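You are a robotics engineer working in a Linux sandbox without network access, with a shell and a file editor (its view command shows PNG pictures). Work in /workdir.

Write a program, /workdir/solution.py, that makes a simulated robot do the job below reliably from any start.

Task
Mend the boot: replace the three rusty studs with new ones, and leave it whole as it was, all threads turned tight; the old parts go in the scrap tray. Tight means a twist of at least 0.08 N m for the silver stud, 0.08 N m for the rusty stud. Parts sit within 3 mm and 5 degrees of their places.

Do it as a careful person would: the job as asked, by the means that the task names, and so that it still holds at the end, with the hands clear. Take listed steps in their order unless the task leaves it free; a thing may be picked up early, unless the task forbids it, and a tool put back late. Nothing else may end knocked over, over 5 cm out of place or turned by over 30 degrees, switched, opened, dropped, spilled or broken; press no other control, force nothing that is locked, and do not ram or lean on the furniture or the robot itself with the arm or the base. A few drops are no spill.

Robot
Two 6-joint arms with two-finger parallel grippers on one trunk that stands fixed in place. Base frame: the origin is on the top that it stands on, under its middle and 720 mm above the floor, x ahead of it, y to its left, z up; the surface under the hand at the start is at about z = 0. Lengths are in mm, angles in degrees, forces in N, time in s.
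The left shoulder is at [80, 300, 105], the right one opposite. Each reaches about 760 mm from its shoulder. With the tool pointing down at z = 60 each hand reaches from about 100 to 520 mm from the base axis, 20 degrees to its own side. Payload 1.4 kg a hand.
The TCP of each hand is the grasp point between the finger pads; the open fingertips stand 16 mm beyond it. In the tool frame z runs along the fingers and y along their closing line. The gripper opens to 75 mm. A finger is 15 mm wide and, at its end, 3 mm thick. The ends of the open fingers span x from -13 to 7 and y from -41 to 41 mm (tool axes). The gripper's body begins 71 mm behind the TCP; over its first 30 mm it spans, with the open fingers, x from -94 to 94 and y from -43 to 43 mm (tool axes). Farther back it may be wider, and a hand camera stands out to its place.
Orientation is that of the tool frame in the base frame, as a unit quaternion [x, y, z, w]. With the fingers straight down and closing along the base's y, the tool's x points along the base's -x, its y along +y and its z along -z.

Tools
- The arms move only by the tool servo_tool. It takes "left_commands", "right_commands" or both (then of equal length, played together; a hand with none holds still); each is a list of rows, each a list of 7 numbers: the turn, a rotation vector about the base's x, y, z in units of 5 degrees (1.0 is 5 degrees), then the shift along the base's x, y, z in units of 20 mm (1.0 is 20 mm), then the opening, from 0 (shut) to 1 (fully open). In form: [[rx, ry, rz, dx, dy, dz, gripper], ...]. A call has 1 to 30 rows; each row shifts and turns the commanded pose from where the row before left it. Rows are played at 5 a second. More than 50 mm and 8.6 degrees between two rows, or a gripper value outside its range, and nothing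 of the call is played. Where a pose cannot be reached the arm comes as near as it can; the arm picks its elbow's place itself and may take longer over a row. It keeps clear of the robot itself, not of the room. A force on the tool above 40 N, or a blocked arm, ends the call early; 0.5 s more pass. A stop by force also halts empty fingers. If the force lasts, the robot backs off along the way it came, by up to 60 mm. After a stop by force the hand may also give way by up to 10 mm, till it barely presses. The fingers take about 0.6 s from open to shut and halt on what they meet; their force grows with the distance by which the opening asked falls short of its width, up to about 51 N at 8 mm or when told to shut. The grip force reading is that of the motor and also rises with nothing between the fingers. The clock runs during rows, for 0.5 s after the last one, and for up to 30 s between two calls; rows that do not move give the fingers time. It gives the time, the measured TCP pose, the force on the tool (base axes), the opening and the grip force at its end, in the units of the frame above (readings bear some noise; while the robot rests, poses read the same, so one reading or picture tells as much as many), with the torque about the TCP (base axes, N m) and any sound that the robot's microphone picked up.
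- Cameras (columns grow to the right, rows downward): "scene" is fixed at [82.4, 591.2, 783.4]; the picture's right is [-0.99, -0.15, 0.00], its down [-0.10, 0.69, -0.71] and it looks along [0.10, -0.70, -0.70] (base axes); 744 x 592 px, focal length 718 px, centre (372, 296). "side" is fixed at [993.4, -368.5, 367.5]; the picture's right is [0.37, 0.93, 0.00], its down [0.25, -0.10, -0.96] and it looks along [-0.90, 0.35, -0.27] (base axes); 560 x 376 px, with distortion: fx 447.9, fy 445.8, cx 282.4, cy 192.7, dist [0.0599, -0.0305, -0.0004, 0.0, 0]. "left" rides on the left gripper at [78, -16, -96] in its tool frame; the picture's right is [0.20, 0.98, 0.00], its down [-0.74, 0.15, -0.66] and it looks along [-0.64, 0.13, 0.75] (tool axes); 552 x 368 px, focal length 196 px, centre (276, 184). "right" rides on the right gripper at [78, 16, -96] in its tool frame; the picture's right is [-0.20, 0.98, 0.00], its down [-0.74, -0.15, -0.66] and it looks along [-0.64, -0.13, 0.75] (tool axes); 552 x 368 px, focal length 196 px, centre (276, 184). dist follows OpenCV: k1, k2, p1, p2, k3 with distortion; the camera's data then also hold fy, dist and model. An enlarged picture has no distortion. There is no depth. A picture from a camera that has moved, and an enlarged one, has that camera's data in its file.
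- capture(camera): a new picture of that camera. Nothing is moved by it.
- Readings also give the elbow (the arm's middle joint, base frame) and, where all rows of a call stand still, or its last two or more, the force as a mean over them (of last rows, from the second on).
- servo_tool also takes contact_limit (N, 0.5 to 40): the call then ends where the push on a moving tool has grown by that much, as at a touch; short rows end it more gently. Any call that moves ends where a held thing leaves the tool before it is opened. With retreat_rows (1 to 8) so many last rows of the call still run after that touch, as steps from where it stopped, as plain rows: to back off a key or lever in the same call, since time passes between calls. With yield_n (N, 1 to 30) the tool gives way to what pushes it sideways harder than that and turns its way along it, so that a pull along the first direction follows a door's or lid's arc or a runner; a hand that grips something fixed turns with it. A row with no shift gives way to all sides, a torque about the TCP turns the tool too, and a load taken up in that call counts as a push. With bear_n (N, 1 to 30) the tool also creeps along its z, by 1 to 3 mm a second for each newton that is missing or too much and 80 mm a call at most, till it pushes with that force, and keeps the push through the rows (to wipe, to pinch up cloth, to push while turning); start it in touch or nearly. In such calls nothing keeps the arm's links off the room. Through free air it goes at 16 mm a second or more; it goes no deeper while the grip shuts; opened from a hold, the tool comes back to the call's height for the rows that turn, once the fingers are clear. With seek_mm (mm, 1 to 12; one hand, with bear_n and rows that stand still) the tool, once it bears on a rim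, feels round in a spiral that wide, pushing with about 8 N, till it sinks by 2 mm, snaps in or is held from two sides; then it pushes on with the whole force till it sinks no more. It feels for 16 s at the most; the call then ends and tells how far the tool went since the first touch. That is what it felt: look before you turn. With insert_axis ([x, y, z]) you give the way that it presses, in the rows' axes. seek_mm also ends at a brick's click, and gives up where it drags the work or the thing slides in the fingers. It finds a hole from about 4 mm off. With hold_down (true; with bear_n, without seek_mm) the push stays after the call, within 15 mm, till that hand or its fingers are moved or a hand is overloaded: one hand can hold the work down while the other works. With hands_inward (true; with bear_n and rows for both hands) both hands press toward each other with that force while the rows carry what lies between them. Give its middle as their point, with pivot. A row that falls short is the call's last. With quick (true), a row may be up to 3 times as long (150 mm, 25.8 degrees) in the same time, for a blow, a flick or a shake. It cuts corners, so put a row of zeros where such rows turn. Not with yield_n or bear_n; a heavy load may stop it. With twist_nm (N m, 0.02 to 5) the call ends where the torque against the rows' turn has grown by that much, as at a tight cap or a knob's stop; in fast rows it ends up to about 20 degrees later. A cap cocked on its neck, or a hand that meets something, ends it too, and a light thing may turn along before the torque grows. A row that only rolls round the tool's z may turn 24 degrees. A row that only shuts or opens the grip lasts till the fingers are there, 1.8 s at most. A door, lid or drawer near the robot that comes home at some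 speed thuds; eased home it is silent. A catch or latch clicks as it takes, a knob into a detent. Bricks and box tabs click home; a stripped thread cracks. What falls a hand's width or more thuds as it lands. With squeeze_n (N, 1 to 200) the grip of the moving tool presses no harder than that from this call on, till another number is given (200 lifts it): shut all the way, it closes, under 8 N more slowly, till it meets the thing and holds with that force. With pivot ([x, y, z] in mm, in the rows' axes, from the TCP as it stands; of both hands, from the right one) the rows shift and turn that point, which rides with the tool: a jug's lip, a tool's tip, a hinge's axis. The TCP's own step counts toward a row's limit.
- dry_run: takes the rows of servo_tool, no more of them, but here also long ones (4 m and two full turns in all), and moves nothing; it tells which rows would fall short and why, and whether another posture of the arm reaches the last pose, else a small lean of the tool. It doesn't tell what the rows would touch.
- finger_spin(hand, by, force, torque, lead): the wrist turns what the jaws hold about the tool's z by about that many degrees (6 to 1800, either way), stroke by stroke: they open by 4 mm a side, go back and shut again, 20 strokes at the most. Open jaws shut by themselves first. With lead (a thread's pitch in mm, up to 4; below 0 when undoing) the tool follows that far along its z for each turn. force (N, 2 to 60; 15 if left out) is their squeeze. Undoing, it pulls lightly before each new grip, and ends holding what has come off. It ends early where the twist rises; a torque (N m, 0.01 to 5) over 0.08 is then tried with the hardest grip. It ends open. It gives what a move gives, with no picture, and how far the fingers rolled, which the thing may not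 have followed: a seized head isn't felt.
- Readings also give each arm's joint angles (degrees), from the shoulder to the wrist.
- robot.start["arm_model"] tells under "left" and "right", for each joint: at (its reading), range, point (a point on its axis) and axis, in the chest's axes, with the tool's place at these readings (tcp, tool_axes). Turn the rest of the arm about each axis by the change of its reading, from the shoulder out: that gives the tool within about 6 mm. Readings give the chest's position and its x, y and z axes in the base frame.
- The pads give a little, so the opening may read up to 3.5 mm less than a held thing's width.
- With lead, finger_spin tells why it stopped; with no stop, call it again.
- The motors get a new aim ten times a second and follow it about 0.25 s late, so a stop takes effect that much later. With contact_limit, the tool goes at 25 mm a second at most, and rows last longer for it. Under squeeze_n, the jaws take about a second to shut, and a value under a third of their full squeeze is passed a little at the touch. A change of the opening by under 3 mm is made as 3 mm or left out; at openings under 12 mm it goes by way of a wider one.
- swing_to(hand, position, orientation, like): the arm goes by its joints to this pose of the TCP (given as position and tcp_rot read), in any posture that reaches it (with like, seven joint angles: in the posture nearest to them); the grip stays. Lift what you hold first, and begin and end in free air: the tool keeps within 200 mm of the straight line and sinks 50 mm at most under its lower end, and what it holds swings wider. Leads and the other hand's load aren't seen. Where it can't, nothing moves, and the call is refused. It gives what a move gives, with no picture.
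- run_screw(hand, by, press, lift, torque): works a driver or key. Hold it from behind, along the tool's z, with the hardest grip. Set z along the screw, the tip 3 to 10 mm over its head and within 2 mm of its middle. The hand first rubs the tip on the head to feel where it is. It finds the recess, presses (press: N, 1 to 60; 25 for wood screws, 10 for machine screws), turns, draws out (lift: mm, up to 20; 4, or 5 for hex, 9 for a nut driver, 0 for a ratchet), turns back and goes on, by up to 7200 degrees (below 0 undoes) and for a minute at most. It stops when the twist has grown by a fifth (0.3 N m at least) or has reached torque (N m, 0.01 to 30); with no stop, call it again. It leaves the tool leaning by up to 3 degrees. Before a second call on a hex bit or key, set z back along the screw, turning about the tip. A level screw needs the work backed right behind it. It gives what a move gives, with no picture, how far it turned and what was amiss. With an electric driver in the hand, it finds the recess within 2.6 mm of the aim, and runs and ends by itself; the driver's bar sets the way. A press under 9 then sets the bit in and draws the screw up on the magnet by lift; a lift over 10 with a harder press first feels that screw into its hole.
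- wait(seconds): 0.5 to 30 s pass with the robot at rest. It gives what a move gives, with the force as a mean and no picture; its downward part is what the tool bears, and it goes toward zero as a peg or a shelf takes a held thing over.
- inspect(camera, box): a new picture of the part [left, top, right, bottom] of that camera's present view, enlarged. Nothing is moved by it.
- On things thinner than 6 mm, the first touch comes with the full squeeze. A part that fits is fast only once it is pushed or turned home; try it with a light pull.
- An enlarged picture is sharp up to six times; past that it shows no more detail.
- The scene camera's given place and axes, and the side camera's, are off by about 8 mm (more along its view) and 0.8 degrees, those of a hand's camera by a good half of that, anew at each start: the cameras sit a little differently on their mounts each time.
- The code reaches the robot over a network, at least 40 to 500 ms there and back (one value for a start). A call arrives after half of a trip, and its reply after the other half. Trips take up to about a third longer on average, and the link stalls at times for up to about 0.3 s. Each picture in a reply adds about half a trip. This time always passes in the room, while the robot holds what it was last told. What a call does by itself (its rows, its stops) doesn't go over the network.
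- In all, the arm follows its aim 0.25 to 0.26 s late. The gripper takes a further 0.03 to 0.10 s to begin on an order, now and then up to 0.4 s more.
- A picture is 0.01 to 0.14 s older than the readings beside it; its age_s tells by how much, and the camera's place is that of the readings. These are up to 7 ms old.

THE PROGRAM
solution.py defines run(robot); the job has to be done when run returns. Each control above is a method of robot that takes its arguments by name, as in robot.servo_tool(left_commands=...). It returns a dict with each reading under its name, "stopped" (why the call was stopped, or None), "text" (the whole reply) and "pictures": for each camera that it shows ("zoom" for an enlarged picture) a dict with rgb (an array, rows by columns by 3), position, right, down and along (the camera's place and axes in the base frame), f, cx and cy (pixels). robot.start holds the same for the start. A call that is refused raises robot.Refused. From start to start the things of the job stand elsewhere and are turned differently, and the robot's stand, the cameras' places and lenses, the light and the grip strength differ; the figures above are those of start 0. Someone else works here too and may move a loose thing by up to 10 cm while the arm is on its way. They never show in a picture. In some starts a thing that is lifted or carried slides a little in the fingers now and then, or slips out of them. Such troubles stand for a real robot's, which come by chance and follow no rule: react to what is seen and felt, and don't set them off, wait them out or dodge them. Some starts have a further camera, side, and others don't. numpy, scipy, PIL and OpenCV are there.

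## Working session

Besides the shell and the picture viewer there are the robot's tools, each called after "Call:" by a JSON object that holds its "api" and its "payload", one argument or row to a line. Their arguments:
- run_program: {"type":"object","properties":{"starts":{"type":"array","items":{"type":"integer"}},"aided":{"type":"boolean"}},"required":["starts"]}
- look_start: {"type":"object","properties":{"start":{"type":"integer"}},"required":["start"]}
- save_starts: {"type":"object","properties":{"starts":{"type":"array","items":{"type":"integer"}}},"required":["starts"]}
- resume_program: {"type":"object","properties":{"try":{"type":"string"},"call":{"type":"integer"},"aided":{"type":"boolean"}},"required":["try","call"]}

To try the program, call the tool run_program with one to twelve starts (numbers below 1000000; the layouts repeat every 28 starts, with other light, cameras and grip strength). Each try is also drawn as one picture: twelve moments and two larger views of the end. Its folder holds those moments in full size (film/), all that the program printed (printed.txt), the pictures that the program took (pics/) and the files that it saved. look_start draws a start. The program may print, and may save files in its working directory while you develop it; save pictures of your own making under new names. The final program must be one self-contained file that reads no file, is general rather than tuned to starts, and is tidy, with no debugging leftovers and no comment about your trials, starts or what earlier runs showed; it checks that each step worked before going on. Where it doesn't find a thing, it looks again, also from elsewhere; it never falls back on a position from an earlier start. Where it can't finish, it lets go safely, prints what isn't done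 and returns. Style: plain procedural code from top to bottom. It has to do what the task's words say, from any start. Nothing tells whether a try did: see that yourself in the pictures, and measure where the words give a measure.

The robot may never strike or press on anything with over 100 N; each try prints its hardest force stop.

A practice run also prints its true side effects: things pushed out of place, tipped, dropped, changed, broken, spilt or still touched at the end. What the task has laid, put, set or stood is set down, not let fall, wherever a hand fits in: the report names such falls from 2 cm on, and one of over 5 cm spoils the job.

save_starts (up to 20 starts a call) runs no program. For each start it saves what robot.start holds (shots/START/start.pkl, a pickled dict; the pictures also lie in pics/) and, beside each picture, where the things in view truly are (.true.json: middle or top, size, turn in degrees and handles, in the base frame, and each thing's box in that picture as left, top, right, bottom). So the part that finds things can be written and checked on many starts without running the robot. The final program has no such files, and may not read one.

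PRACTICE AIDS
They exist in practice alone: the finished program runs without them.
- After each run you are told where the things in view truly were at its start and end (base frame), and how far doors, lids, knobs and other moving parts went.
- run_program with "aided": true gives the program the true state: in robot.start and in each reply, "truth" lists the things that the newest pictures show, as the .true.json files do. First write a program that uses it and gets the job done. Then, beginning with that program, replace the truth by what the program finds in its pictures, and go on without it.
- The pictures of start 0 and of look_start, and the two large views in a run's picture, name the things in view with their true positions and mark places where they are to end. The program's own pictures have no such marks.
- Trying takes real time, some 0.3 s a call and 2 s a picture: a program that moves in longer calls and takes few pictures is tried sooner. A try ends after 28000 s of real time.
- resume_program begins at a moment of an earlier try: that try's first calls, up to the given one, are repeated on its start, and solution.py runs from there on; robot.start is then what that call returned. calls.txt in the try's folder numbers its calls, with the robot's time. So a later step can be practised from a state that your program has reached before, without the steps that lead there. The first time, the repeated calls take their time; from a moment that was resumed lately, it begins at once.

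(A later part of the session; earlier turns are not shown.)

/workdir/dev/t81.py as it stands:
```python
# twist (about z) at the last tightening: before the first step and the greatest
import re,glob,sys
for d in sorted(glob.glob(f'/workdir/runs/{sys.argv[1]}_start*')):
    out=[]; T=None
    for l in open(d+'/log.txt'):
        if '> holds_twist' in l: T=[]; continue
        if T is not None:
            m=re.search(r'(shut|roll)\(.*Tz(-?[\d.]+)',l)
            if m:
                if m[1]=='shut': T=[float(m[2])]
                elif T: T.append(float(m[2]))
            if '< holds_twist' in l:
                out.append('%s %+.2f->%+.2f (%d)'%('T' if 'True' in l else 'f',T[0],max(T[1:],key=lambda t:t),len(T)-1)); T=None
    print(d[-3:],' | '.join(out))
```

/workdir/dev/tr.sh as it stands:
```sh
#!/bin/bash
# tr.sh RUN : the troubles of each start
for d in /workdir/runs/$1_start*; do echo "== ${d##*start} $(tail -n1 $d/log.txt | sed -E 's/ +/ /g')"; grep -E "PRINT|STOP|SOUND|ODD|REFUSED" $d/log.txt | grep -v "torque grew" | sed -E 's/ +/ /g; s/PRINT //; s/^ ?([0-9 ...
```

Call:
{"api": "run_program", "payload": {
  "starts": [275,276,278,279,285,291,297,298,299,305,306,284]
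}}

```text
start 275: the program ran to its end; ended at 1176 s after 744 calls; force stops 0; side effects: none; picture: runs/033_start275/film.png
truly, at the start (base frame, mm): football boot middle [176.0, 22.0, 57.0], turned -67.0 degrees; silver stud middle [209.0, -191.0, 9.0], turned 103.0 degrees; silver stud middle [157.0, 121.0, 120.0], turned -67.0 degrees; silver stud middle [158.0, -13.0, 120.0], turned -67.0 degrees; silver stud middle [254.0, -410.0, 9.0], turned -10.0 degrees; silver stud middle [383.0, -113.0, 9.0], turned 15.0 degrees; silver stud middle [233.0, -43.0, 120.0], turned -67.0 degrees; rusty stud middle [117.0, 103.0, 120.0], turned -67.0 degrees; rusty stud middle [213.0, 11.0, 120.0], turned -67.0 degrees; rusty stud middle [185.0, -63.0, 120.0], turned -67.0 degrees; scrap tray top [372.0, -271.0, 12.0], turned -91.0 degrees; scrap tray middle [372.0, -271.0, 19.0], turned -91.0 degrees; black right sandal middle [416.0, 360.0, 40.0], turned 136.0 degrees; stud board middle [332.0, -270.0, 9.0], turned -91.0 degrees; pale blue toothbrush middle [415.0, 191.0, 7.0], turned 95.0 degrees; cream brush cup middle [310.0, -470.0, 48.0], turned -90.0 degrees
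truly, at the end (base frame, mm): football boot middle [176.0, 22.0, 57.0], turned -67.0 degrees; silver stud middle [184.0, -64.0, 120.0], turned -85.0 degrees; silver stud middle [157.0, 121.0, 120.0], turned -67.0 degrees; silver stud middle [158.0, -13.0, 120.0], turned -67.0 degrees; silver stud middle [213.0, 11.0, 120.0], turned 8.0 degrees; silver stud middle [117.0, 103.0, 120.0], turned -118.0 degrees; silver stud middle [232.0, -43.0, 120.0], turned -67.0 degrees; rusty stud middle [374.0, -277.0, 21.0], turned -69.0 degrees; rusty stud middle [355.0, -229.0, 24.0], turned 65.0 degrees; rusty stud middle [359.0, -308.0, 24.0], turned 105.0 degrees; scrap tray top [372.0, -271.0, 12.0], turned -91.0 degrees; stud board middle [332.0, -270.0, 9.0], turned -91.0 degrees; cream brush cup middle [310.0, -470.0, 48.0], turned -90.0 degrees; scrap tray middle [372.0, -271.0, 19.0], turned -91.0 degrees; black right sandal middle [416.0, 360.0, 40.0], turned 136.0 degrees; sponge middle [450.0, -510.0, 16.0]
truly, parts that move: steel pump dish slides from 0 (shut) to 6 (open) mm: -0 at the start, -0 to -0 on the way, -0 at the end
[744] troubles 1: The boot is mended.

start 276: the program ran to its end; ended at 1469 s after 910 calls; force stops 0; side effects: none; picture: runs/033_start276/film.png
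truly, at the start (base frame, mm): football boot middle [160.0, -31.0, 57.0], turned -95.0 degrees; silver stud middle [229.0, -229.0, 17.0], turned 86.0 degrees; silver stud middle [191.0, 65.0, 120.0], turned -95.0 degrees; silver stud middle [128.0, -53.0, 120.0], turned -95.0 degrees; silver stud middle [271.0, -449.0, 9.0], turned -134.0 degrees; silver stud middle [402.0, -175.0, 9.0], turned -157.0 degrees; silver stud middle [178.0, -114.0, 120.0], turned -95.0 degrees; rusty stud middle [148.0, 69.0, 120.0], turned -95.0 degrees; rusty stud middle [188.0, -58.0, 120.0], turned -95.0 degrees; rusty stud middle [127.0, -110.0, 120.0], turned -95.0 degrees; scrap tray top [375.0, -305.0, 12.0], turned -90.0 degrees; black right sandal middle [416.0, 310.0, 40.0], turned 136.0 degrees; scrap tray middle [375.0, -305.0, 19.0], turned -90.0 degrees; stud board middle [335.0, -305.0, 9.0], turned -90.0 degrees; pale blue toothbrush middle [415.0, 141.0, 7.0], turned 95.0 degrees; black sandal sole middle [554.0, -340.0, 15.0], turned -97.0 degrees
truly, at the end (base frame, mm): football boot middle [159.0, -29.0, 57.0], turned -95.0 degrees; silver stud middle [127.0, -109.0, 120.0], turned -93.0 degrees; silver stud middle [189.0, 67.0, 120.0], turned -95.0 degrees; silver stud middle [128.0, -51.0, 120.0], turned -95.0 degrees; silver stud middle [146.0, 70.0, 120.0], turned 129.0 degrees; silver stud middle [187.0, -56.0, 120.0], turned -130.0 degrees; silver stud middle [179.0, -113.0, 120.0], turned -95.0 degrees; rusty stud middle [373.0, -299.0, 21.0], turned -40.0 degrees; rusty stud middle [354.0, -350.0, 24.0], turned 58.0 degrees; rusty stud middle [378.0, -332.0, 21.0], turned 107.0 degrees; scrap tray top [375.0, -305.0, 12.0], turned -90.0 degrees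; stud board middle [335.0, -305.0, 9.0], turned -90.0 degrees; scrap tray middle [375.0, -305.0, 19.0], turned -90.0 degrees; cream brush cup middle [310.0, -520.0, 48.0], turned -90.0 degrees; black right sandal middle [416.0, 310.0, 40.0], turned 136.0 degrees; sponge middle [450.0, -560.0, 16.0]
truly, parts that move: steel pump dish slides from 0 (shut) to 6 (open) mm: -0 at the start, -0 to -0 on the way, -0 at the end
[910] troubles 2: The boot is mended.

start 278: the program ran to its end; ended at 1307 s after 811 calls; force stops 0; side effects: none; picture: runs/033_start278/film.png
truly, at the start (base frame, mm): football boot middle [176.0, -52.0, 57.0], turned -81.0 degrees; silver stud middle [348.0, -313.0, 9.0], turned 12.0 degrees; silver stud middle [182.0, 49.0, 120.0], turned -81.0 degrees; silver stud middle [151.0, -81.0, 120.0], turned -81.0 degrees; silver stud middle [205.0, -386.0, 9.0], turned 2.0 degrees; silver stud middle [214.0, -506.0, 9.0], turned -166.0 degrees; silver stud middle [215.0, -128.0, 120.0], turned -81.0 degrees; rusty stud middle [140.0, 42.0, 120.0], turned -81.0 degrees; rusty stud middle [210.0, -71.0, 120.0], turned -81.0 degrees; rusty stud middle [164.0, -136.0, 120.0], turned -81.0 degrees; scrap tray top [375.0, -455.0, 12.0], turned -90.0 degrees; white wipe middle [475.0, -191.0, 30.0], its own corners [[470.0, -113.0, 26.0], [408.0, -255.0, 2.0], [522.0, -279.0, 0.0], [494.0, -119.0, 24.0]], 58% lying open; black right sandal middle [416.0, 160.0, 40.0], turned 136.0 degrees; cotton swab middle [565.0, 296.0, 23.0], turned -99.0 degrees; cotton swab middle [568.0, 289.0, 27.0], turned -74.0 degrees; scrap tray middle [375.0, -455.0, 19.0], turned -90.0 degrees
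truly, at the end (base frame, mm): football boot middle [176.0, -50.0, 57.0], turned -81.0 degrees; silver stud middle [139.0, 44.0, 120.0], turned -133.0 degrees; silver stud middle [182.0, 50.0, 120.0], turned -81.0 degrees; silver stud middle [150.0, -79.0, 120.0], turned -81.0 degrees; silver stud middle [209.0, -70.0, 120.0], turned -127.0 degrees; silver stud middle [162.0, -135.0, 120.0], turned -57.0 degrees; silver stud middle [214.0, -127.0, 120.0], turned -81.0 degrees; rusty stud middle [350.0, -445.0, 21.0], turned 62.0 degrees; rusty stud middle [342.0, -495.0, 21.0], turned 74.0 degrees; rusty stud middle [386.0, -457.0, 21.0], turned 97.0 degrees; scrap tray top [375.0, -455.0, 12.0], turned -90.0 degrees; stud board middle [335.0, -455.0, 9.0], turned -90.0 degrees; scrap tray middle [375.0, -455.0, 19.0], turned -90.0 degrees; white wipe middle [475.0, -191.0, 30.0], its own corners [[470.0, -113.0, 26.0], [408.0, -255.0, 2.0], [522.0, -279.0, 0.0], [494.0, -119.0, 24.0]], 58% lying open; yellow tape roll middle [480.0, -148.0, 15.0], turned -50.0 degrees; black right sandal middle [416.0, 160.0, 40.0], turned 136.0 degrees
[811] troubles 0: The boot is mended.

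start 279: the program ran to its end; ended at 1409 s after 841 calls; force stops 0; side effects: none; picture: runs/033_start279/film.png
truly, at the start (base frame, mm): football boot middle [132.0, 23.0, 57.0], turned -81.0 degrees; silver stud middle [295.0, -129.0, 9.0], turned -42.0 degrees; silver stud middle [139.0, 124.0, 120.0], turned -81.0 degrees; silver stud middle [106.0, -6.0, 120.0], turned -81.0 degrees; silver stud middle [368.0, -112.0, 9.0], turned -109.0 degrees; silver stud middle [292.0, -390.0, 9.0], turned -120.0 degrees; silver stud middle [170.0, -54.0, 120.0], turned -81.0 degrees; rusty stud middle [96.0, 117.0, 120.0], turned -81.0 degrees; rusty stud middle [166.0, 3.0, 120.0], turned -81.0 degrees; rusty stud middle [119.0, -61.0, 120.0], turned -81.0 degrees; scrap tray top [383.0, -276.0, 12.0], turned -94.0 degrees; scrap tray middle [383.0, -276.0, 19.0], turned -94.0 degrees; black right sandal middle [416.0, 360.0, 40.0], turned 136.0 degrees; stud board middle [343.0, -274.0, 9.0], turned -94.0 degrees; pale blue toothbrush middle [415.0, 191.0, 7.0], turned 95.0 degrees; black sandal sole middle [551.0, -294.0, 15.0], turned -84.0 degrees
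truly, at the end (base frame, mm): football boot middle [132.0, 23.0, 57.0], turned -81.0 degrees; silver stud middle [96.0, 117.0, 120.0], turned -111.0 degrees; silver stud middle [139.0, 124.0, 120.0], turned -81.0 degrees; silver stud middle [106.0, -6.0, 120.0], turned -81.0 degrees; silver stud middle [166.0, 3.0, 120.0], turned -136.0 degrees; silver stud middle [119.0, -62.0, 120.0], turned -146.0 degrees; silver stud middle [170.0, -54.0, 120.0], turned -81.0 degrees; rusty stud middle [382.0, -275.0, 21.0], turned -26.0 degrees; rusty stud middle [361.0, -314.0, 24.0], turned 65.0 degrees; rusty stud middle [380.0, -317.0, 21.0], turned -15.0 degrees; scrap tray top [383.0, -276.0, 12.0], turned -94.0 degrees; stud board middle [343.0, -274.0, 9.0], turned -94.0 degrees; cream brush cup middle [310.0, -470.0, 48.0], turned -90.0 degrees; scrap tray middle [383.0, -276.0, 19.0], turned -94.0 degrees; black right sandal middle [416.0, 360.0, 40.0], turned 136.0 degrees; sponge middle [450.0, -510.0, 16.0]
truly, parts that move: steel pump dish slides from 0 (shut) to 6 (open) mm: -0 at the start, -0 to -0 on the way, -0 at the end
[841] troubles 0: The boot is mended.

start 285: the program ran to its end; ended at 1440 s after 870 calls; force stops 0; side effects: none; picture: runs/033_start285/film.png
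truly, at the start (base frame, mm): football boot middle [149.0, 56.0, 57.0], turned -75.0 degrees; silver stud middle [346.0, -349.0, 17.0], turned 37.0 degrees; silver stud middle [143.0, 157.0, 120.0], turned -75.0 degrees; silver stud middle [126.0, 24.0, 120.0], turned -75.0 degrees; silver stud middle [204.0, -345.0, 9.0], turned 59.0 degrees; silver stud middle [229.0, -139.0, 9.0], turned 2.0 degrees; silver stud middle [195.0, -16.0, 120.0], turned -75.0 degrees; rusty stud middle [102.0, 145.0, 120.0], turned -75.0 degrees; rusty stud middle [184.0, 40.0, 120.0], turned -75.0 degrees; rusty stud middle [145.0, -30.0, 120.0], turned -75.0 degrees; scrap tray top [431.0, -185.0, 12.0], turned 117.0 degrees; black right sandal middle [416.0, 360.0, 40.0], turned 136.0 degrees; stud board middle [398.0, -254.0, 9.0], turned -86.0 degrees; pale blue toothbrush middle [415.0, 191.0, 7.0], turned 95.0 degrees; scrap tray middle [431.0, -185.0, 19.0], turned 117.0 degrees; cream brush cup middle [310.0, -470.0, 48.0], turned -90.0 degrees
truly, at the end (base frame, mm): football boot middle [149.0, 56.0, 57.0], turned -75.0 degrees; silver stud middle [145.0, -30.0, 120.0], turned -126.0 degrees; silver stud middle [144.0, 156.0, 120.0], turned -75.0 degrees; silver stud middle [126.0, 24.0, 120.0], turned -75.0 degrees; silver stud middle [184.0, 40.0, 120.0], turned -163.0 degrees; silver stud middle [103.0, 145.0, 120.0], turned 178.0 degrees; silver stud middle [195.0, -17.0, 120.0], turned -75.0 degrees; rusty stud middle [438.0, -204.0, 21.0], turned 100.0 degrees; rusty stud middle [431.0, -162.0, 21.0], turned 69.0 degrees; rusty stud middle [388.0, -170.0, 21.0], turned 96.0 degrees; scrap tray top [431.0, -185.0, 12.0], turned 117.0 degrees; cream brush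 cup middle [310.0, -470.0, 48.0], turned -90.0 degrees; stud board middle [398.0, -254.0, 9.0], turned -86.0 degrees; black right sandal middle [416.0, 360.0, 40.0], turned 136.0 degrees; scrap tray middle [431.0, -185.0, 19.0], turned 117.0 degrees; sponge middle [450.0, -510.0, 16.0]
truly, parts that move: steel pump dish slides from 0 (shut) to 6 (open) mm: -0 at the start, -0 to -0 on the way, -0 at the end
[870] troubles 1: The boot is mended.

start 291: the program ran to its end; ended at 1264 s after 783 calls; force stops 0; side effects: none; picture: runs/033_start291/film.png
truly, at the start (base frame, mm): football boot middle [178.0, 94.0, 57.0], turned -87.0 degrees; silver stud middle [259.0, -266.0, 17.0], turned -127.0 degrees; silver stud middle [195.0, 193.0, 120.0], turned -87.0 degrees; silver stud middle [149.0, 68.0, 120.0], turned -87.0 degrees; silver stud middle [341.0, -363.0, 9.0], turned -99.0 degrees; silver stud middle [308.0, -335.0, 17.0], turned 76.0 degrees; silver stud middle [208.0, 14.0, 120.0], turned -87.0 degrees; rusty stud middle [152.0, 191.0, 120.0], turned -87.0 degrees; rusty stud middle [209.0, 71.0, 120.0], turned -87.0 degrees; rusty stud middle [156.0, 11.0, 120.0], turned -87.0 degrees; scrap tray top [419.0, -180.0, 12.0], turned 173.0 degrees; black right sandal middle [416.0, 360.0, 40.0], turned 136.0 degrees; stud board middle [372.0, -254.0, 9.0], turned -102.0 degrees; pale blue toothbrush middle [415.0, 191.0, 7.0], turned 95.0 degrees; scrap tray middle [419.0, -180.0, 19.0], turned 173.0 degrees; cream brush cup middle [310.0, -470.0, 48.0], turned -90.0 degrees
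truly, at the end (base frame, mm): football boot middle [177.0, 94.0, 57.0], turned -87.0 degrees; silver stud middle [151.0, 191.0, 120.0], turned -98.0 degrees; silver stud middle [194.0, 193.0, 120.0], turned -87.0 degrees; silver stud middle [149.0, 68.0, 120.0], turned -87.0 degrees; silver stud middle [209.0, 71.0, 120.0], turned 166.0 degrees; silver stud middle [155.0, 11.0, 120.0], turned -127.0 degrees; silver stud middle [207.0, 14.0, 120.0], turned -87.0 degrees; rusty stud middle [423.0, -169.0, 21.0], turned -28.0 degrees; rusty stud middle [397.0, -172.0, 21.0], turned 81.0 degrees; rusty stud middle [441.0, -205.0, 21.0], turned 60.0 degrees; scrap tray top [419.0, -180.0, 12.0], turned 173.0 degrees; cream brush cup middle [310.0, -470.0, 48.0], turned -90.0 degrees; stud board middle [373.0, -254.0, 9.0], turned -102.0 degrees; black right sandal middle [416.0, 360.0, 40.0], turned 136.0 degrees; scrap tray middle [419.0, -180.0, 19.0], turned 173.0 degrees; sponge middle [450.0, -510.0, 16.0]
truly, parts that move: steel pump dish slides from 0 (shut) to 6 (open) mm: -0 at the start, -0 to -0 on the way, -0 at the end
[783] troubles 0: The boot is mended.

start 297: the program ran to its end; ended at 1448 s after 1004 calls; force stops 0; side effects: none; picture: runs/033_start297/film.png
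truly, at the start (base frame, mm): football boot middle [130.0, -30.0, 57.0], turned -82.0 degrees; silver stud middle [200.0, -263.0, 9.0], turned -31.0 degrees; silver stud middle [138.0, 71.0, 120.0], turned -82.0 degrees; silver stud middle [104.0, -58.0, 120.0], turned -82.0 degrees; silver stud middle [358.0, -223.0, 17.0], turned -168.0 degrees; silver stud middle [239.0, -432.0, 9.0], turned -25.0 degrees; silver stud middle [167.0, -107.0, 120.0], turned -82.0 degrees; rusty stud middle [96.0, 65.0, 120.0], turned -82.0 degrees; rusty stud middle [163.0, -50.0, 120.0], turned -82.0 degrees; rusty stud middle [115.0, -114.0, 120.0], turned -82.0 degrees; scrap tray top [370.0, -338.0, 12.0], turned -107.0 degrees; black right sandal middle [416.0, 310.0, 40.0], turned 136.0 degrees; scrap tray middle [370.0, -338.0, 19.0], turned -107.0 degrees; stud board middle [335.0, -305.0, 9.0], turned -90.0 degrees; pale blue toothbrush middle [415.0, 141.0, 7.0], turned 95.0 degrees; black sandal sole middle [573.0, -287.0, 15.0], turned -75.0 degrees
truly, at the end (base frame, mm): football boot middle [130.0, -28.0, 57.0], turned -83.0 degrees; silver stud middle [163.0, -49.0, 120.0], turned -125.0 degrees; silver stud middle [140.0, 73.0, 120.0], turned -83.0 degrees; silver stud middle [103.0, -55.0, 120.0], turned -83.0 degrees; silver stud middle [114.0, -112.0, 120.0], turned -140.0 degrees; silver stud middle [97.0, 68.0, 120.0], turned -52.0 degrees; silver stud middle [165.0, -106.0, 120.0], turned -83.0 degrees; rusty stud middle [377.0, -331.0, 21.0], turned 165.0 degrees; rusty stud middle [331.0, -358.0, 21.0], turned 96.0 degrees; rusty stud middle [373.0, -371.0, 21.0], turned 51.0 degrees; scrap tray top [371.0, -337.0, 12.0], turned -108.0 degrees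; stud board middle [336.0, -303.0, 9.0], turned -91.0 degrees; scrap tray middle [371.0, -337.0, 19.0], turned -108.0 degrees; cream brush cup middle [310.0, -520.0, 48.0], turned -90.0 degrees; black right sandal middle [416.0, 310.0, 40.0], turned 136.0 degrees; sponge middle [450.0, -560.0, 16.0]
truly, parts that move: steel pump dish slides from 0 (shut) to 6 (open) mm: -0 at the start, -0 to -0 on the way, -0 at the end
[1004] troubles 2: The boot is mended.

start 298: the program ran to its end; ended at 1936 s after 1082 calls; force stops 0; side effects: none; picture: runs/033_start298/film.png
truly, at the start (base frame, mm): football boot middle [134.0, 44.0, 57.0], turned -94.0 degrees; silver stud middle [371.0, -158.0, 9.0], turned 105.0 degrees; silver stud middle [163.0, 141.0, 120.0], turned -94.0 degrees; silver stud middle [103.0, 22.0, 120.0], turned -94.0 degrees; silver stud middle [223.0, -154.0, 9.0], turned 134.0 degrees; silver stud middle [210.0, -192.0, 9.0], turned -47.0 degrees; silver stud middle [155.0, -39.0, 120.0], turned -94.0 degrees; rusty stud middle [120.0, 144.0, 120.0], turned -94.0 degrees; rusty stud middle [163.0, 17.0, 120.0], turned -94.0 degrees; rusty stud middle [103.0, -36.0, 120.0], turned -94.0 degrees; scrap tray top [356.0, -320.0, 12.0], turned 11.0 degrees; scrap tray middle [356.0, -320.0, 19.0], turned 11.0 degrees; black right sandal middle [416.0, 360.0, 40.0], turned 136.0 degrees; stud board middle [327.0, -274.0, 9.0], turned -95.0 degrees; pale blue toothbrush middle [415.0, 191.0, 7.0], turned 95.0 degrees; cream brush cup middle [310.0, -470.0, 48.0], turned -90.0 degrees
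truly, at the end (base frame, mm): football boot middle [134.0, 44.0, 57.0], turned -94.0 degrees; silver stud middle [163.0, 17.0, 120.0], turned -79.0 degrees; silver stud middle [162.0, 141.0, 120.0], turned -94.0 degrees; silver stud middle [103.0, 21.0, 120.0], turned -94.0 degrees; silver stud middle [119.0, 143.0, 120.0], turned 177.0 degrees; silver stud middle [103.0, -36.0, 120.0], turned -131.0 degrees; silver stud middle [155.0, -39.0, 120.0], turned -94.0 degrees; rusty stud middle [357.0, -320.0, 21.0], turned -100.0 degrees; rusty stud middle [319.0, -307.0, 24.0], turned 118.0 degrees; rusty stud middle [386.0, -330.0, 21.0], turned -1.0 degrees; scrap tray top [356.0, -320.0, 12.0], turned 11.0 degrees; scrap tray middle [356.0, -320.0, 19.0], turned 11.0 degrees; stud board middle [327.0, -274.0, 9.0], turned -95.0 degrees; cream brush cup middle [310.0, -470.0, 48.0], turned -90.0 degrees; black right sandal middle [416.0, 360.0, 40.0], turned 136.0 degrees; sponge middle [450.0, -510.0, 16.0]
truly, parts that move: steel pump dish slides from 0 (shut) to 6 (open) mm: -0 at the start, -0 to -0 on the way, -0 at the end
[1082] troubles 0: The boot is mended.

start 299: the program ran to its end; ended at 1417 s after 879 calls; force stops 0; side effects: none; picture: runs/033_start299/film.png
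truly, at the start (base frame, mm): football boot middle [131.0, 11.0, 57.0], turned -96.0 degrees; silver stud middle [239.0, -259.0, 17.0], turned -174.0 degrees; silver stud middle [162.0, 107.0, 120.0], turned -96.0 degrees; silver stud middle [99.0, -11.0, 120.0], turned -96.0 degrees; silver stud middle [314.0, -169.0, 9.0], turned 53.0 degrees; silver stud middle [269.0, -155.0, 9.0], turned -65.0 degrees; silver stud middle [149.0, -73.0, 120.0], turned -96.0 degrees; rusty stud middle [120.0, 111.0, 120.0], turned -96.0 degrees; rusty stud middle [159.0, -17.0, 120.0], turned -96.0 degrees; rusty stud middle [97.0, -68.0, 120.0], turned -96.0 degrees; scrap tray top [318.0, -326.0, 12.0], turned -91.0 degrees; black right sandal middle [366.0, 310.0, 40.0], turned 136.0 degrees; scrap tray middle [318.0, -326.0, 19.0], turned -91.0 degrees; stud board middle [278.0, -326.0, 9.0], turned -91.0 degrees; black sandal sole middle [529.0, -332.0, 15.0], turned -99.0 degrees; steel pump dish middle [580.0, 292.0, 95.0], slid to -0.0 (shut 0.0, open 6.0)
truly, at the end (base frame, mm): football boot middle [131.0, 11.0, 57.0], turned -95.0 degrees; silver stud middle [159.0, -17.0, 120.0], turned -163.0 degrees; silver stud middle [162.0, 107.0, 120.0], turned -95.0 degrees; silver stud middle [99.0, -11.0, 120.0], turned -95.0 degrees; silver stud middle [119.0, 111.0, 120.0], turned 172.0 degrees; silver stud middle [98.0, -68.0, 120.0], turned -100.0 degrees; silver stud middle [149.0, -73.0, 120.0], turned -95.0 degrees; rusty stud middle [312.0, -336.0, 21.0], turned 90.0 degrees; rusty stud middle [300.0, -286.0, 24.0], turned 115.0 degrees; rusty stud middle [340.0, -366.0, 24.0], turned 115.0 degrees; scrap tray top [318.0, -326.0, 12.0], turned -91.0 degrees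; stud board middle [278.0, -326.0, 9.0], turned -91.0 degrees; scrap tray middle [318.0, -326.0, 19.0], turned -91.0 degrees; black right sandal middle [366.0, 310.0, 40.0], turned 136.0 degrees; cream brush cup middle [260.0, -520.0, 48.0], turned -90.0 degrees; sponge middle [400.0, -560.0, 16.0]
truly, parts that move: steel pump dish slides from 0 (shut) to 6 (open) mm: -0 at the start, -0 to -0 on the way, -0 at the end
[879] troubles 1: The boot is mended.

start 305: the program ran to its end; ended at 1275 s after 829 calls; force stops 0; side effects: none; picture: runs/033_start305/film.png
truly, at the start (base frame, mm): football boot middle [165.0, -56.0, 57.0], turned -94.0 degrees; silver stud middle [281.0, -339.0, 9.0], turned -25.0 degrees; silver stud middle [194.0, 41.0, 120.0], turned -94.0 degrees; silver stud middle [134.0, -78.0, 120.0], turned -94.0 degrees; silver stud middle [207.0, -410.0, 9.0], turned -58.0 degrees; silver stud middle [280.0, -586.0, 9.0], turned -162.0 degrees; silver stud middle [185.0, -139.0, 120.0], turned -94.0 degrees; rusty stud middle [151.0, 44.0, 120.0], turned -94.0 degrees; rusty stud middle [193.0, -83.0, 120.0], turned -94.0 degrees; rusty stud middle [133.0, -135.0, 120.0], turned -94.0 degrees; scrap tray top [375.0, -455.0, 12.0], turned -90.0 degrees; white wipe middle [475.0, -191.0, 30.0], its own corners [[470.0, -113.0, 26.0], [408.0, -255.0, 2.0], [522.0, -279.0, 0.0], [494.0, -119.0, 24.0]], 58% lying open; black right sandal middle [416.0, 160.0, 40.0], turned 136.0 degrees; cotton swab middle [565.0, 296.0, 23.0], turned -99.0 degrees; cotton swab middle [568.0, 289.0, 27.0], turned -74.0 degrees; scrap tray middle [375.0, -455.0, 19.0], turned -90.0 degrees
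truly, at the end (base frame, mm): football boot middle [165.0, -56.0, 57.0], turned -95.0 degrees; silver stud middle [151.0, 44.0, 120.0], turned -171.0 degrees; silver stud middle [194.0, 41.0, 120.0], turned -95.0 degrees; silver stud middle [133.0, -78.0, 120.0], turned -95.0 degrees; silver stud middle [133.0, -135.0, 120.0], turned -149.0 degrees; silver stud middle [193.0, -83.0, 120.0], turned -95.0 degrees; silver stud middle [184.0, -139.0, 120.0], turned -95.0 degrees; rusty stud middle [362.0, -459.0, 24.0], turned 93.0 degrees; rusty stud middle [391.0, -486.0, 21.0], turned 20.0 degrees; rusty stud middle [352.0, -405.0, 21.0], turned 18.0 degrees; scrap tray top [376.0, -455.0, 12.0], turned -90.0 degrees; stud board middle [336.0, -455.0, 9.0], turned -90.0 degrees; scrap tray middle [376.0, -455.0, 19.0], turned -90.0 degrees; white wipe middle [475.0, -191.0, 30.0], its own corners [[470.0, -113.0, 26.0], [408.0, -255.0, 2.0], [522.0, -279.0, 0.0], [494.0, -119.0, 24.0]], 58% lying open; yellow tape roll middle [480.0, -148.0, 15.0], turned -50.0 degrees; black right sandal middle [416.0, 160.0, 40.0], turned 136.0 degrees
[829] troubles 2: The boot is mended.

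start 306: the program ran to its end; ended at 1343 s after 932 calls; force stops 0; side effects: none; picture: runs/033_start306/film.png
truly, at the start (base frame, mm): football boot middle [176.0, -52.0, 57.0], turned -81.0 degrees; silver stud middle [348.0, -313.0, 9.0], turned 12.0 degrees; silver stud middle [182.0, 49.0, 120.0], turned -81.0 degrees; silver stud middle [151.0, -81.0, 120.0], turned -81.0 degrees; silver stud middle [205.0, -386.0, 9.0], turned 2.0 degrees; silver stud middle [214.0, -506.0, 9.0], turned -166.0 degrees; silver stud middle [215.0, -128.0, 120.0], turned -81.0 degrees; rusty stud middle [140.0, 42.0, 120.0], turned -81.0 degrees; rusty stud middle [210.0, -71.0, 120.0], turned -81.0 degrees; rusty stud middle [164.0, -136.0, 120.0], turned -81.0 degrees; scrap tray top [375.0, -455.0, 12.0], turned -90.0 degrees; white wipe middle [475.0, -191.0, 30.0], its own corners [[470.0, -113.0, 26.0], [408.0, -255.0, 2.0], [522.0, -279.0, 0.0], [494.0, -119.0, 24.0]], 58% lying open; black right sandal middle [416.0, 160.0, 40.0], turned 136.0 degrees; cotton swab middle [565.0, 296.0, 23.0], turned -99.0 degrees; cotton swab middle [568.0, 289.0, 27.0], turned -74.0 degrees; scrap tray middle [375.0, -455.0, 19.0], turned -90.0 degrees
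truly, at the end (base frame, mm): football boot middle [176.0, -51.0, 57.0], turned -81.0 degrees; silver stud middle [138.0, 43.0, 120.0], turned -136.0 degrees; silver stud middle [181.0, 50.0, 120.0], turned -81.0 degrees; silver stud middle [150.0, -80.0, 120.0], turned -81.0 degrees; silver stud middle [209.0, -70.0, 120.0], turned -109.0 degrees; silver stud middle [163.0, -136.0, 120.0], turned -18.0 degrees; silver stud middle [215.0, -127.0, 120.0], turned -81.0 degrees; rusty stud middle [359.0, -458.0, 24.0], turned 33.0 degrees; rusty stud middle [380.0, -419.0, 24.0], turned 54.0 degrees; rusty stud middle [383.0, -494.0, 21.0], turned 107.0 degrees; scrap tray top [375.0, -455.0, 12.0], turned -90.0 degrees; stud board middle [335.0, -455.0, 9.0], turned -90.0 degrees; scrap tray middle [375.0, -455.0, 19.0], turned -90.0 degrees; white wipe middle [475.0, -191.0, 30.0], its own corners [[470.0, -113.0, 26.0], [408.0, -255.0, 2.0], [522.0, -279.0, 0.0], [494.0, -119.0, 24.0]], 58% lying open; yellow tape roll middle [480.0, -148.0, 15.0], turned -50.0 degrees; black right sandal middle [416.0, 160.0, 40.0], turned 136.0 degrees
[932] troubles 0: The boot is mended.

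start 284: the program ran to its end; ended at 1370 s after 810 calls; force stops 0; side effects: none; picture: runs/033_start284/film.png
truly, at the start (base frame, mm): football boot middle [188.0, 31.0, 57.0], turned -63.0 degrees; silver stud middle [235.0, -336.0, 17.0], turned 59.0 degrees; silver stud middle [163.0, 128.0, 120.0], turned -63.0 degrees; silver stud middle [172.0, -5.0, 120.0], turned -63.0 degrees; silver stud middle [208.0, -259.0, 9.0], turned 93.0 degrees; silver stud middle [310.0, -398.0, 9.0], turned 15.0 degrees; silver stud middle [248.0, -30.0, 120.0], turned -63.0 degrees; rusty stud middle [125.0, 109.0, 120.0], turned -63.0 degrees; rusty stud middle [226.0, 22.0, 120.0], turned -63.0 degrees; rusty stud middle [201.0, -54.0, 120.0], turned -63.0 degrees; scrap tray top [383.0, -226.0, 12.0], turned 19.0 degrees; black right sandal middle [416.0, 360.0, 40.0], turned 136.0 degrees; scrap tray middle [383.0, -226.0, 19.0], turned 19.0 degrees; stud board middle [335.0, -255.0, 9.0], turned -90.0 degrees; pale blue toothbrush middle [415.0, 191.0, 7.0], turned 95.0 degrees; black sandal sole middle [569.0, -288.0, 15.0], turned -89.0 degrees
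truly, at the end (base frame, mm): football boot middle [188.0, 31.0, 57.0], turned -64.0 degrees; silver stud middle [201.0, -54.0, 120.0], turned -140.0 degrees; silver stud middle [163.0, 128.0, 120.0], turned -64.0 degrees; silver stud middle [172.0, -5.0, 120.0], turned -64.0 degrees; silver stud middle [226.0, 22.0, 120.0], turned -86.0 degrees; silver stud middle [125.0, 109.0, 120.0], turned -38.0 degrees; silver stud middle [247.0, -31.0, 120.0], turned -64.0 degrees; rusty stud middle [355.0, -242.0, 22.0], turned 25.0 degrees; rusty stud middle [384.0, -240.0, 21.0], turned 112.0 degrees; rusty stud middle [409.0, -212.0, 21.0], turned 68.0 degrees; scrap tray top [384.0, -226.0, 12.0], turned 20.0 degrees; cream brush cup middle [310.0, -470.0, 48.0], turned -90.0 degrees; stud board middle [335.0, -255.0, 9.0], turned -90.0 degrees; scrap tray middle [384.0, -226.0, 19.0], turned 20.0 degrees; black right sandal middle [416.0, 360.0, 40.0], turned 136.0 degrees; sponge middle [450.0, -510.0, 16.0]
[810] troubles 1: The boot is mended.
```

```bash
cd /workdir && ls && W=150 dev/tr.sh 033 | head -80; python dev/t81.py 033 | tail -40
```

```text
__pycache__
dev
geo.py
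mont.py
pics
runs
shots
solution.py
src
start0
tab.py
== 275  744 1176 END real 1572 cpu 64
625 put_in: the stud sits badly in the fingers
744 The boot is mended.
== 276  910 1468 END real 1962 cpu 75
415 put_in: the stud did not find its hole
   also 481
910 The boot is mended.
== 278  811 1307 END real 1715 cpu 70
811 The boot is mended.
== 279  841 1409 END real 1815 cpu 65
841 The boot is mended.
== 284  810 1370 END real 1768 cpu 78
338 put_in: a stud is not where it was seen
810 The boot is mended.
== 285  870 1440 END real 1878 cpu 89
557 put_in: the stud sits badly in the fingers
870 The boot is mended.
== 291  783 1264 END real 1662 cpu 74
783 The boot is mended.
== 297 1004 1448 END real 1960 cpu 76
680 ODD ["right hand out of reach, approached as far as the arm can: row 15 (row 15: the arm would meet the robot's body; short by 14.0 mm and 3.0 deg
681 put_in: the right hand could not go where it was sent
872 put_in: the stud sits badly in the fingers
1004 The boot is mended.
== 298 1082 1935 END real 2430 cpu 78
1082 The boot is mended.
== 299  879 1417 END real 1911 cpu 87
536 ODD ["right hand out of reach, approached as far as the arm can: row 1 (row 1: the arm would meet the robot's body; short by 7.0 mm and 0.0 degree
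537 put_in: the right hand could not go where it was sent
879 The boot is mended.
== 305  829 1275 END real 1735 cpu 74
454 put_in: a stud is not where it was seen
698 put_in: the stud did not find its hole
829 The boot is mended.
== 306  932 1343 END real 1779 cpu 74
932 The boot is mended.
275 T +0.01->+0.28 (5) | T +0.02->+0.29 (5) | T -0.02->+0.24 (5)
276 T -0.02->+0.26 (4) | T +0.00->+0.21 (3) | T +0.01->+0.22 (3)
278 T -0.03->+0.22 (5) | T +0.05->+0.23 (4) | T +0.01->+0.32 (5)
279 T +0.06->+0.26 (3) | T -0.02->+0.32 (5) | T -0.03->+0.22 (5)
284 T +0.05->+0.31 (5) | T +0.07->+0.28 (2) | T +0.01->+0.24 (3)
285 T +0.02->+0.25 (6) | T +0.01->+0.27 (5) | T +0.05->+0.22 (4)
291 T +0.08->+0.34 (3) | T +0.01->+0.32 (3) | T +0.05->+0.27 (5)
297 T -0.03->+0.25 (4) | T -0.01->+0.31 (3) | T -0.03->+0.28 (3)
298 T -0.01->+0.26 (5) | T +0.05->+0.24 (3) | T +0.03->+0.24 (2)
299 T +0.00->+0.30 (3) | T +0.00->+0.27 (4) | T -0.01->+0.24 (5)
305 T +0.01->+0.29 (4) | T +0.03->+0.29 (2) | T +0.00->+0.28 (5)
306 T -0.05->+0.28 (4) | T +0.01->+0.32 (5) | T +0.04->+0.24 (2)
```

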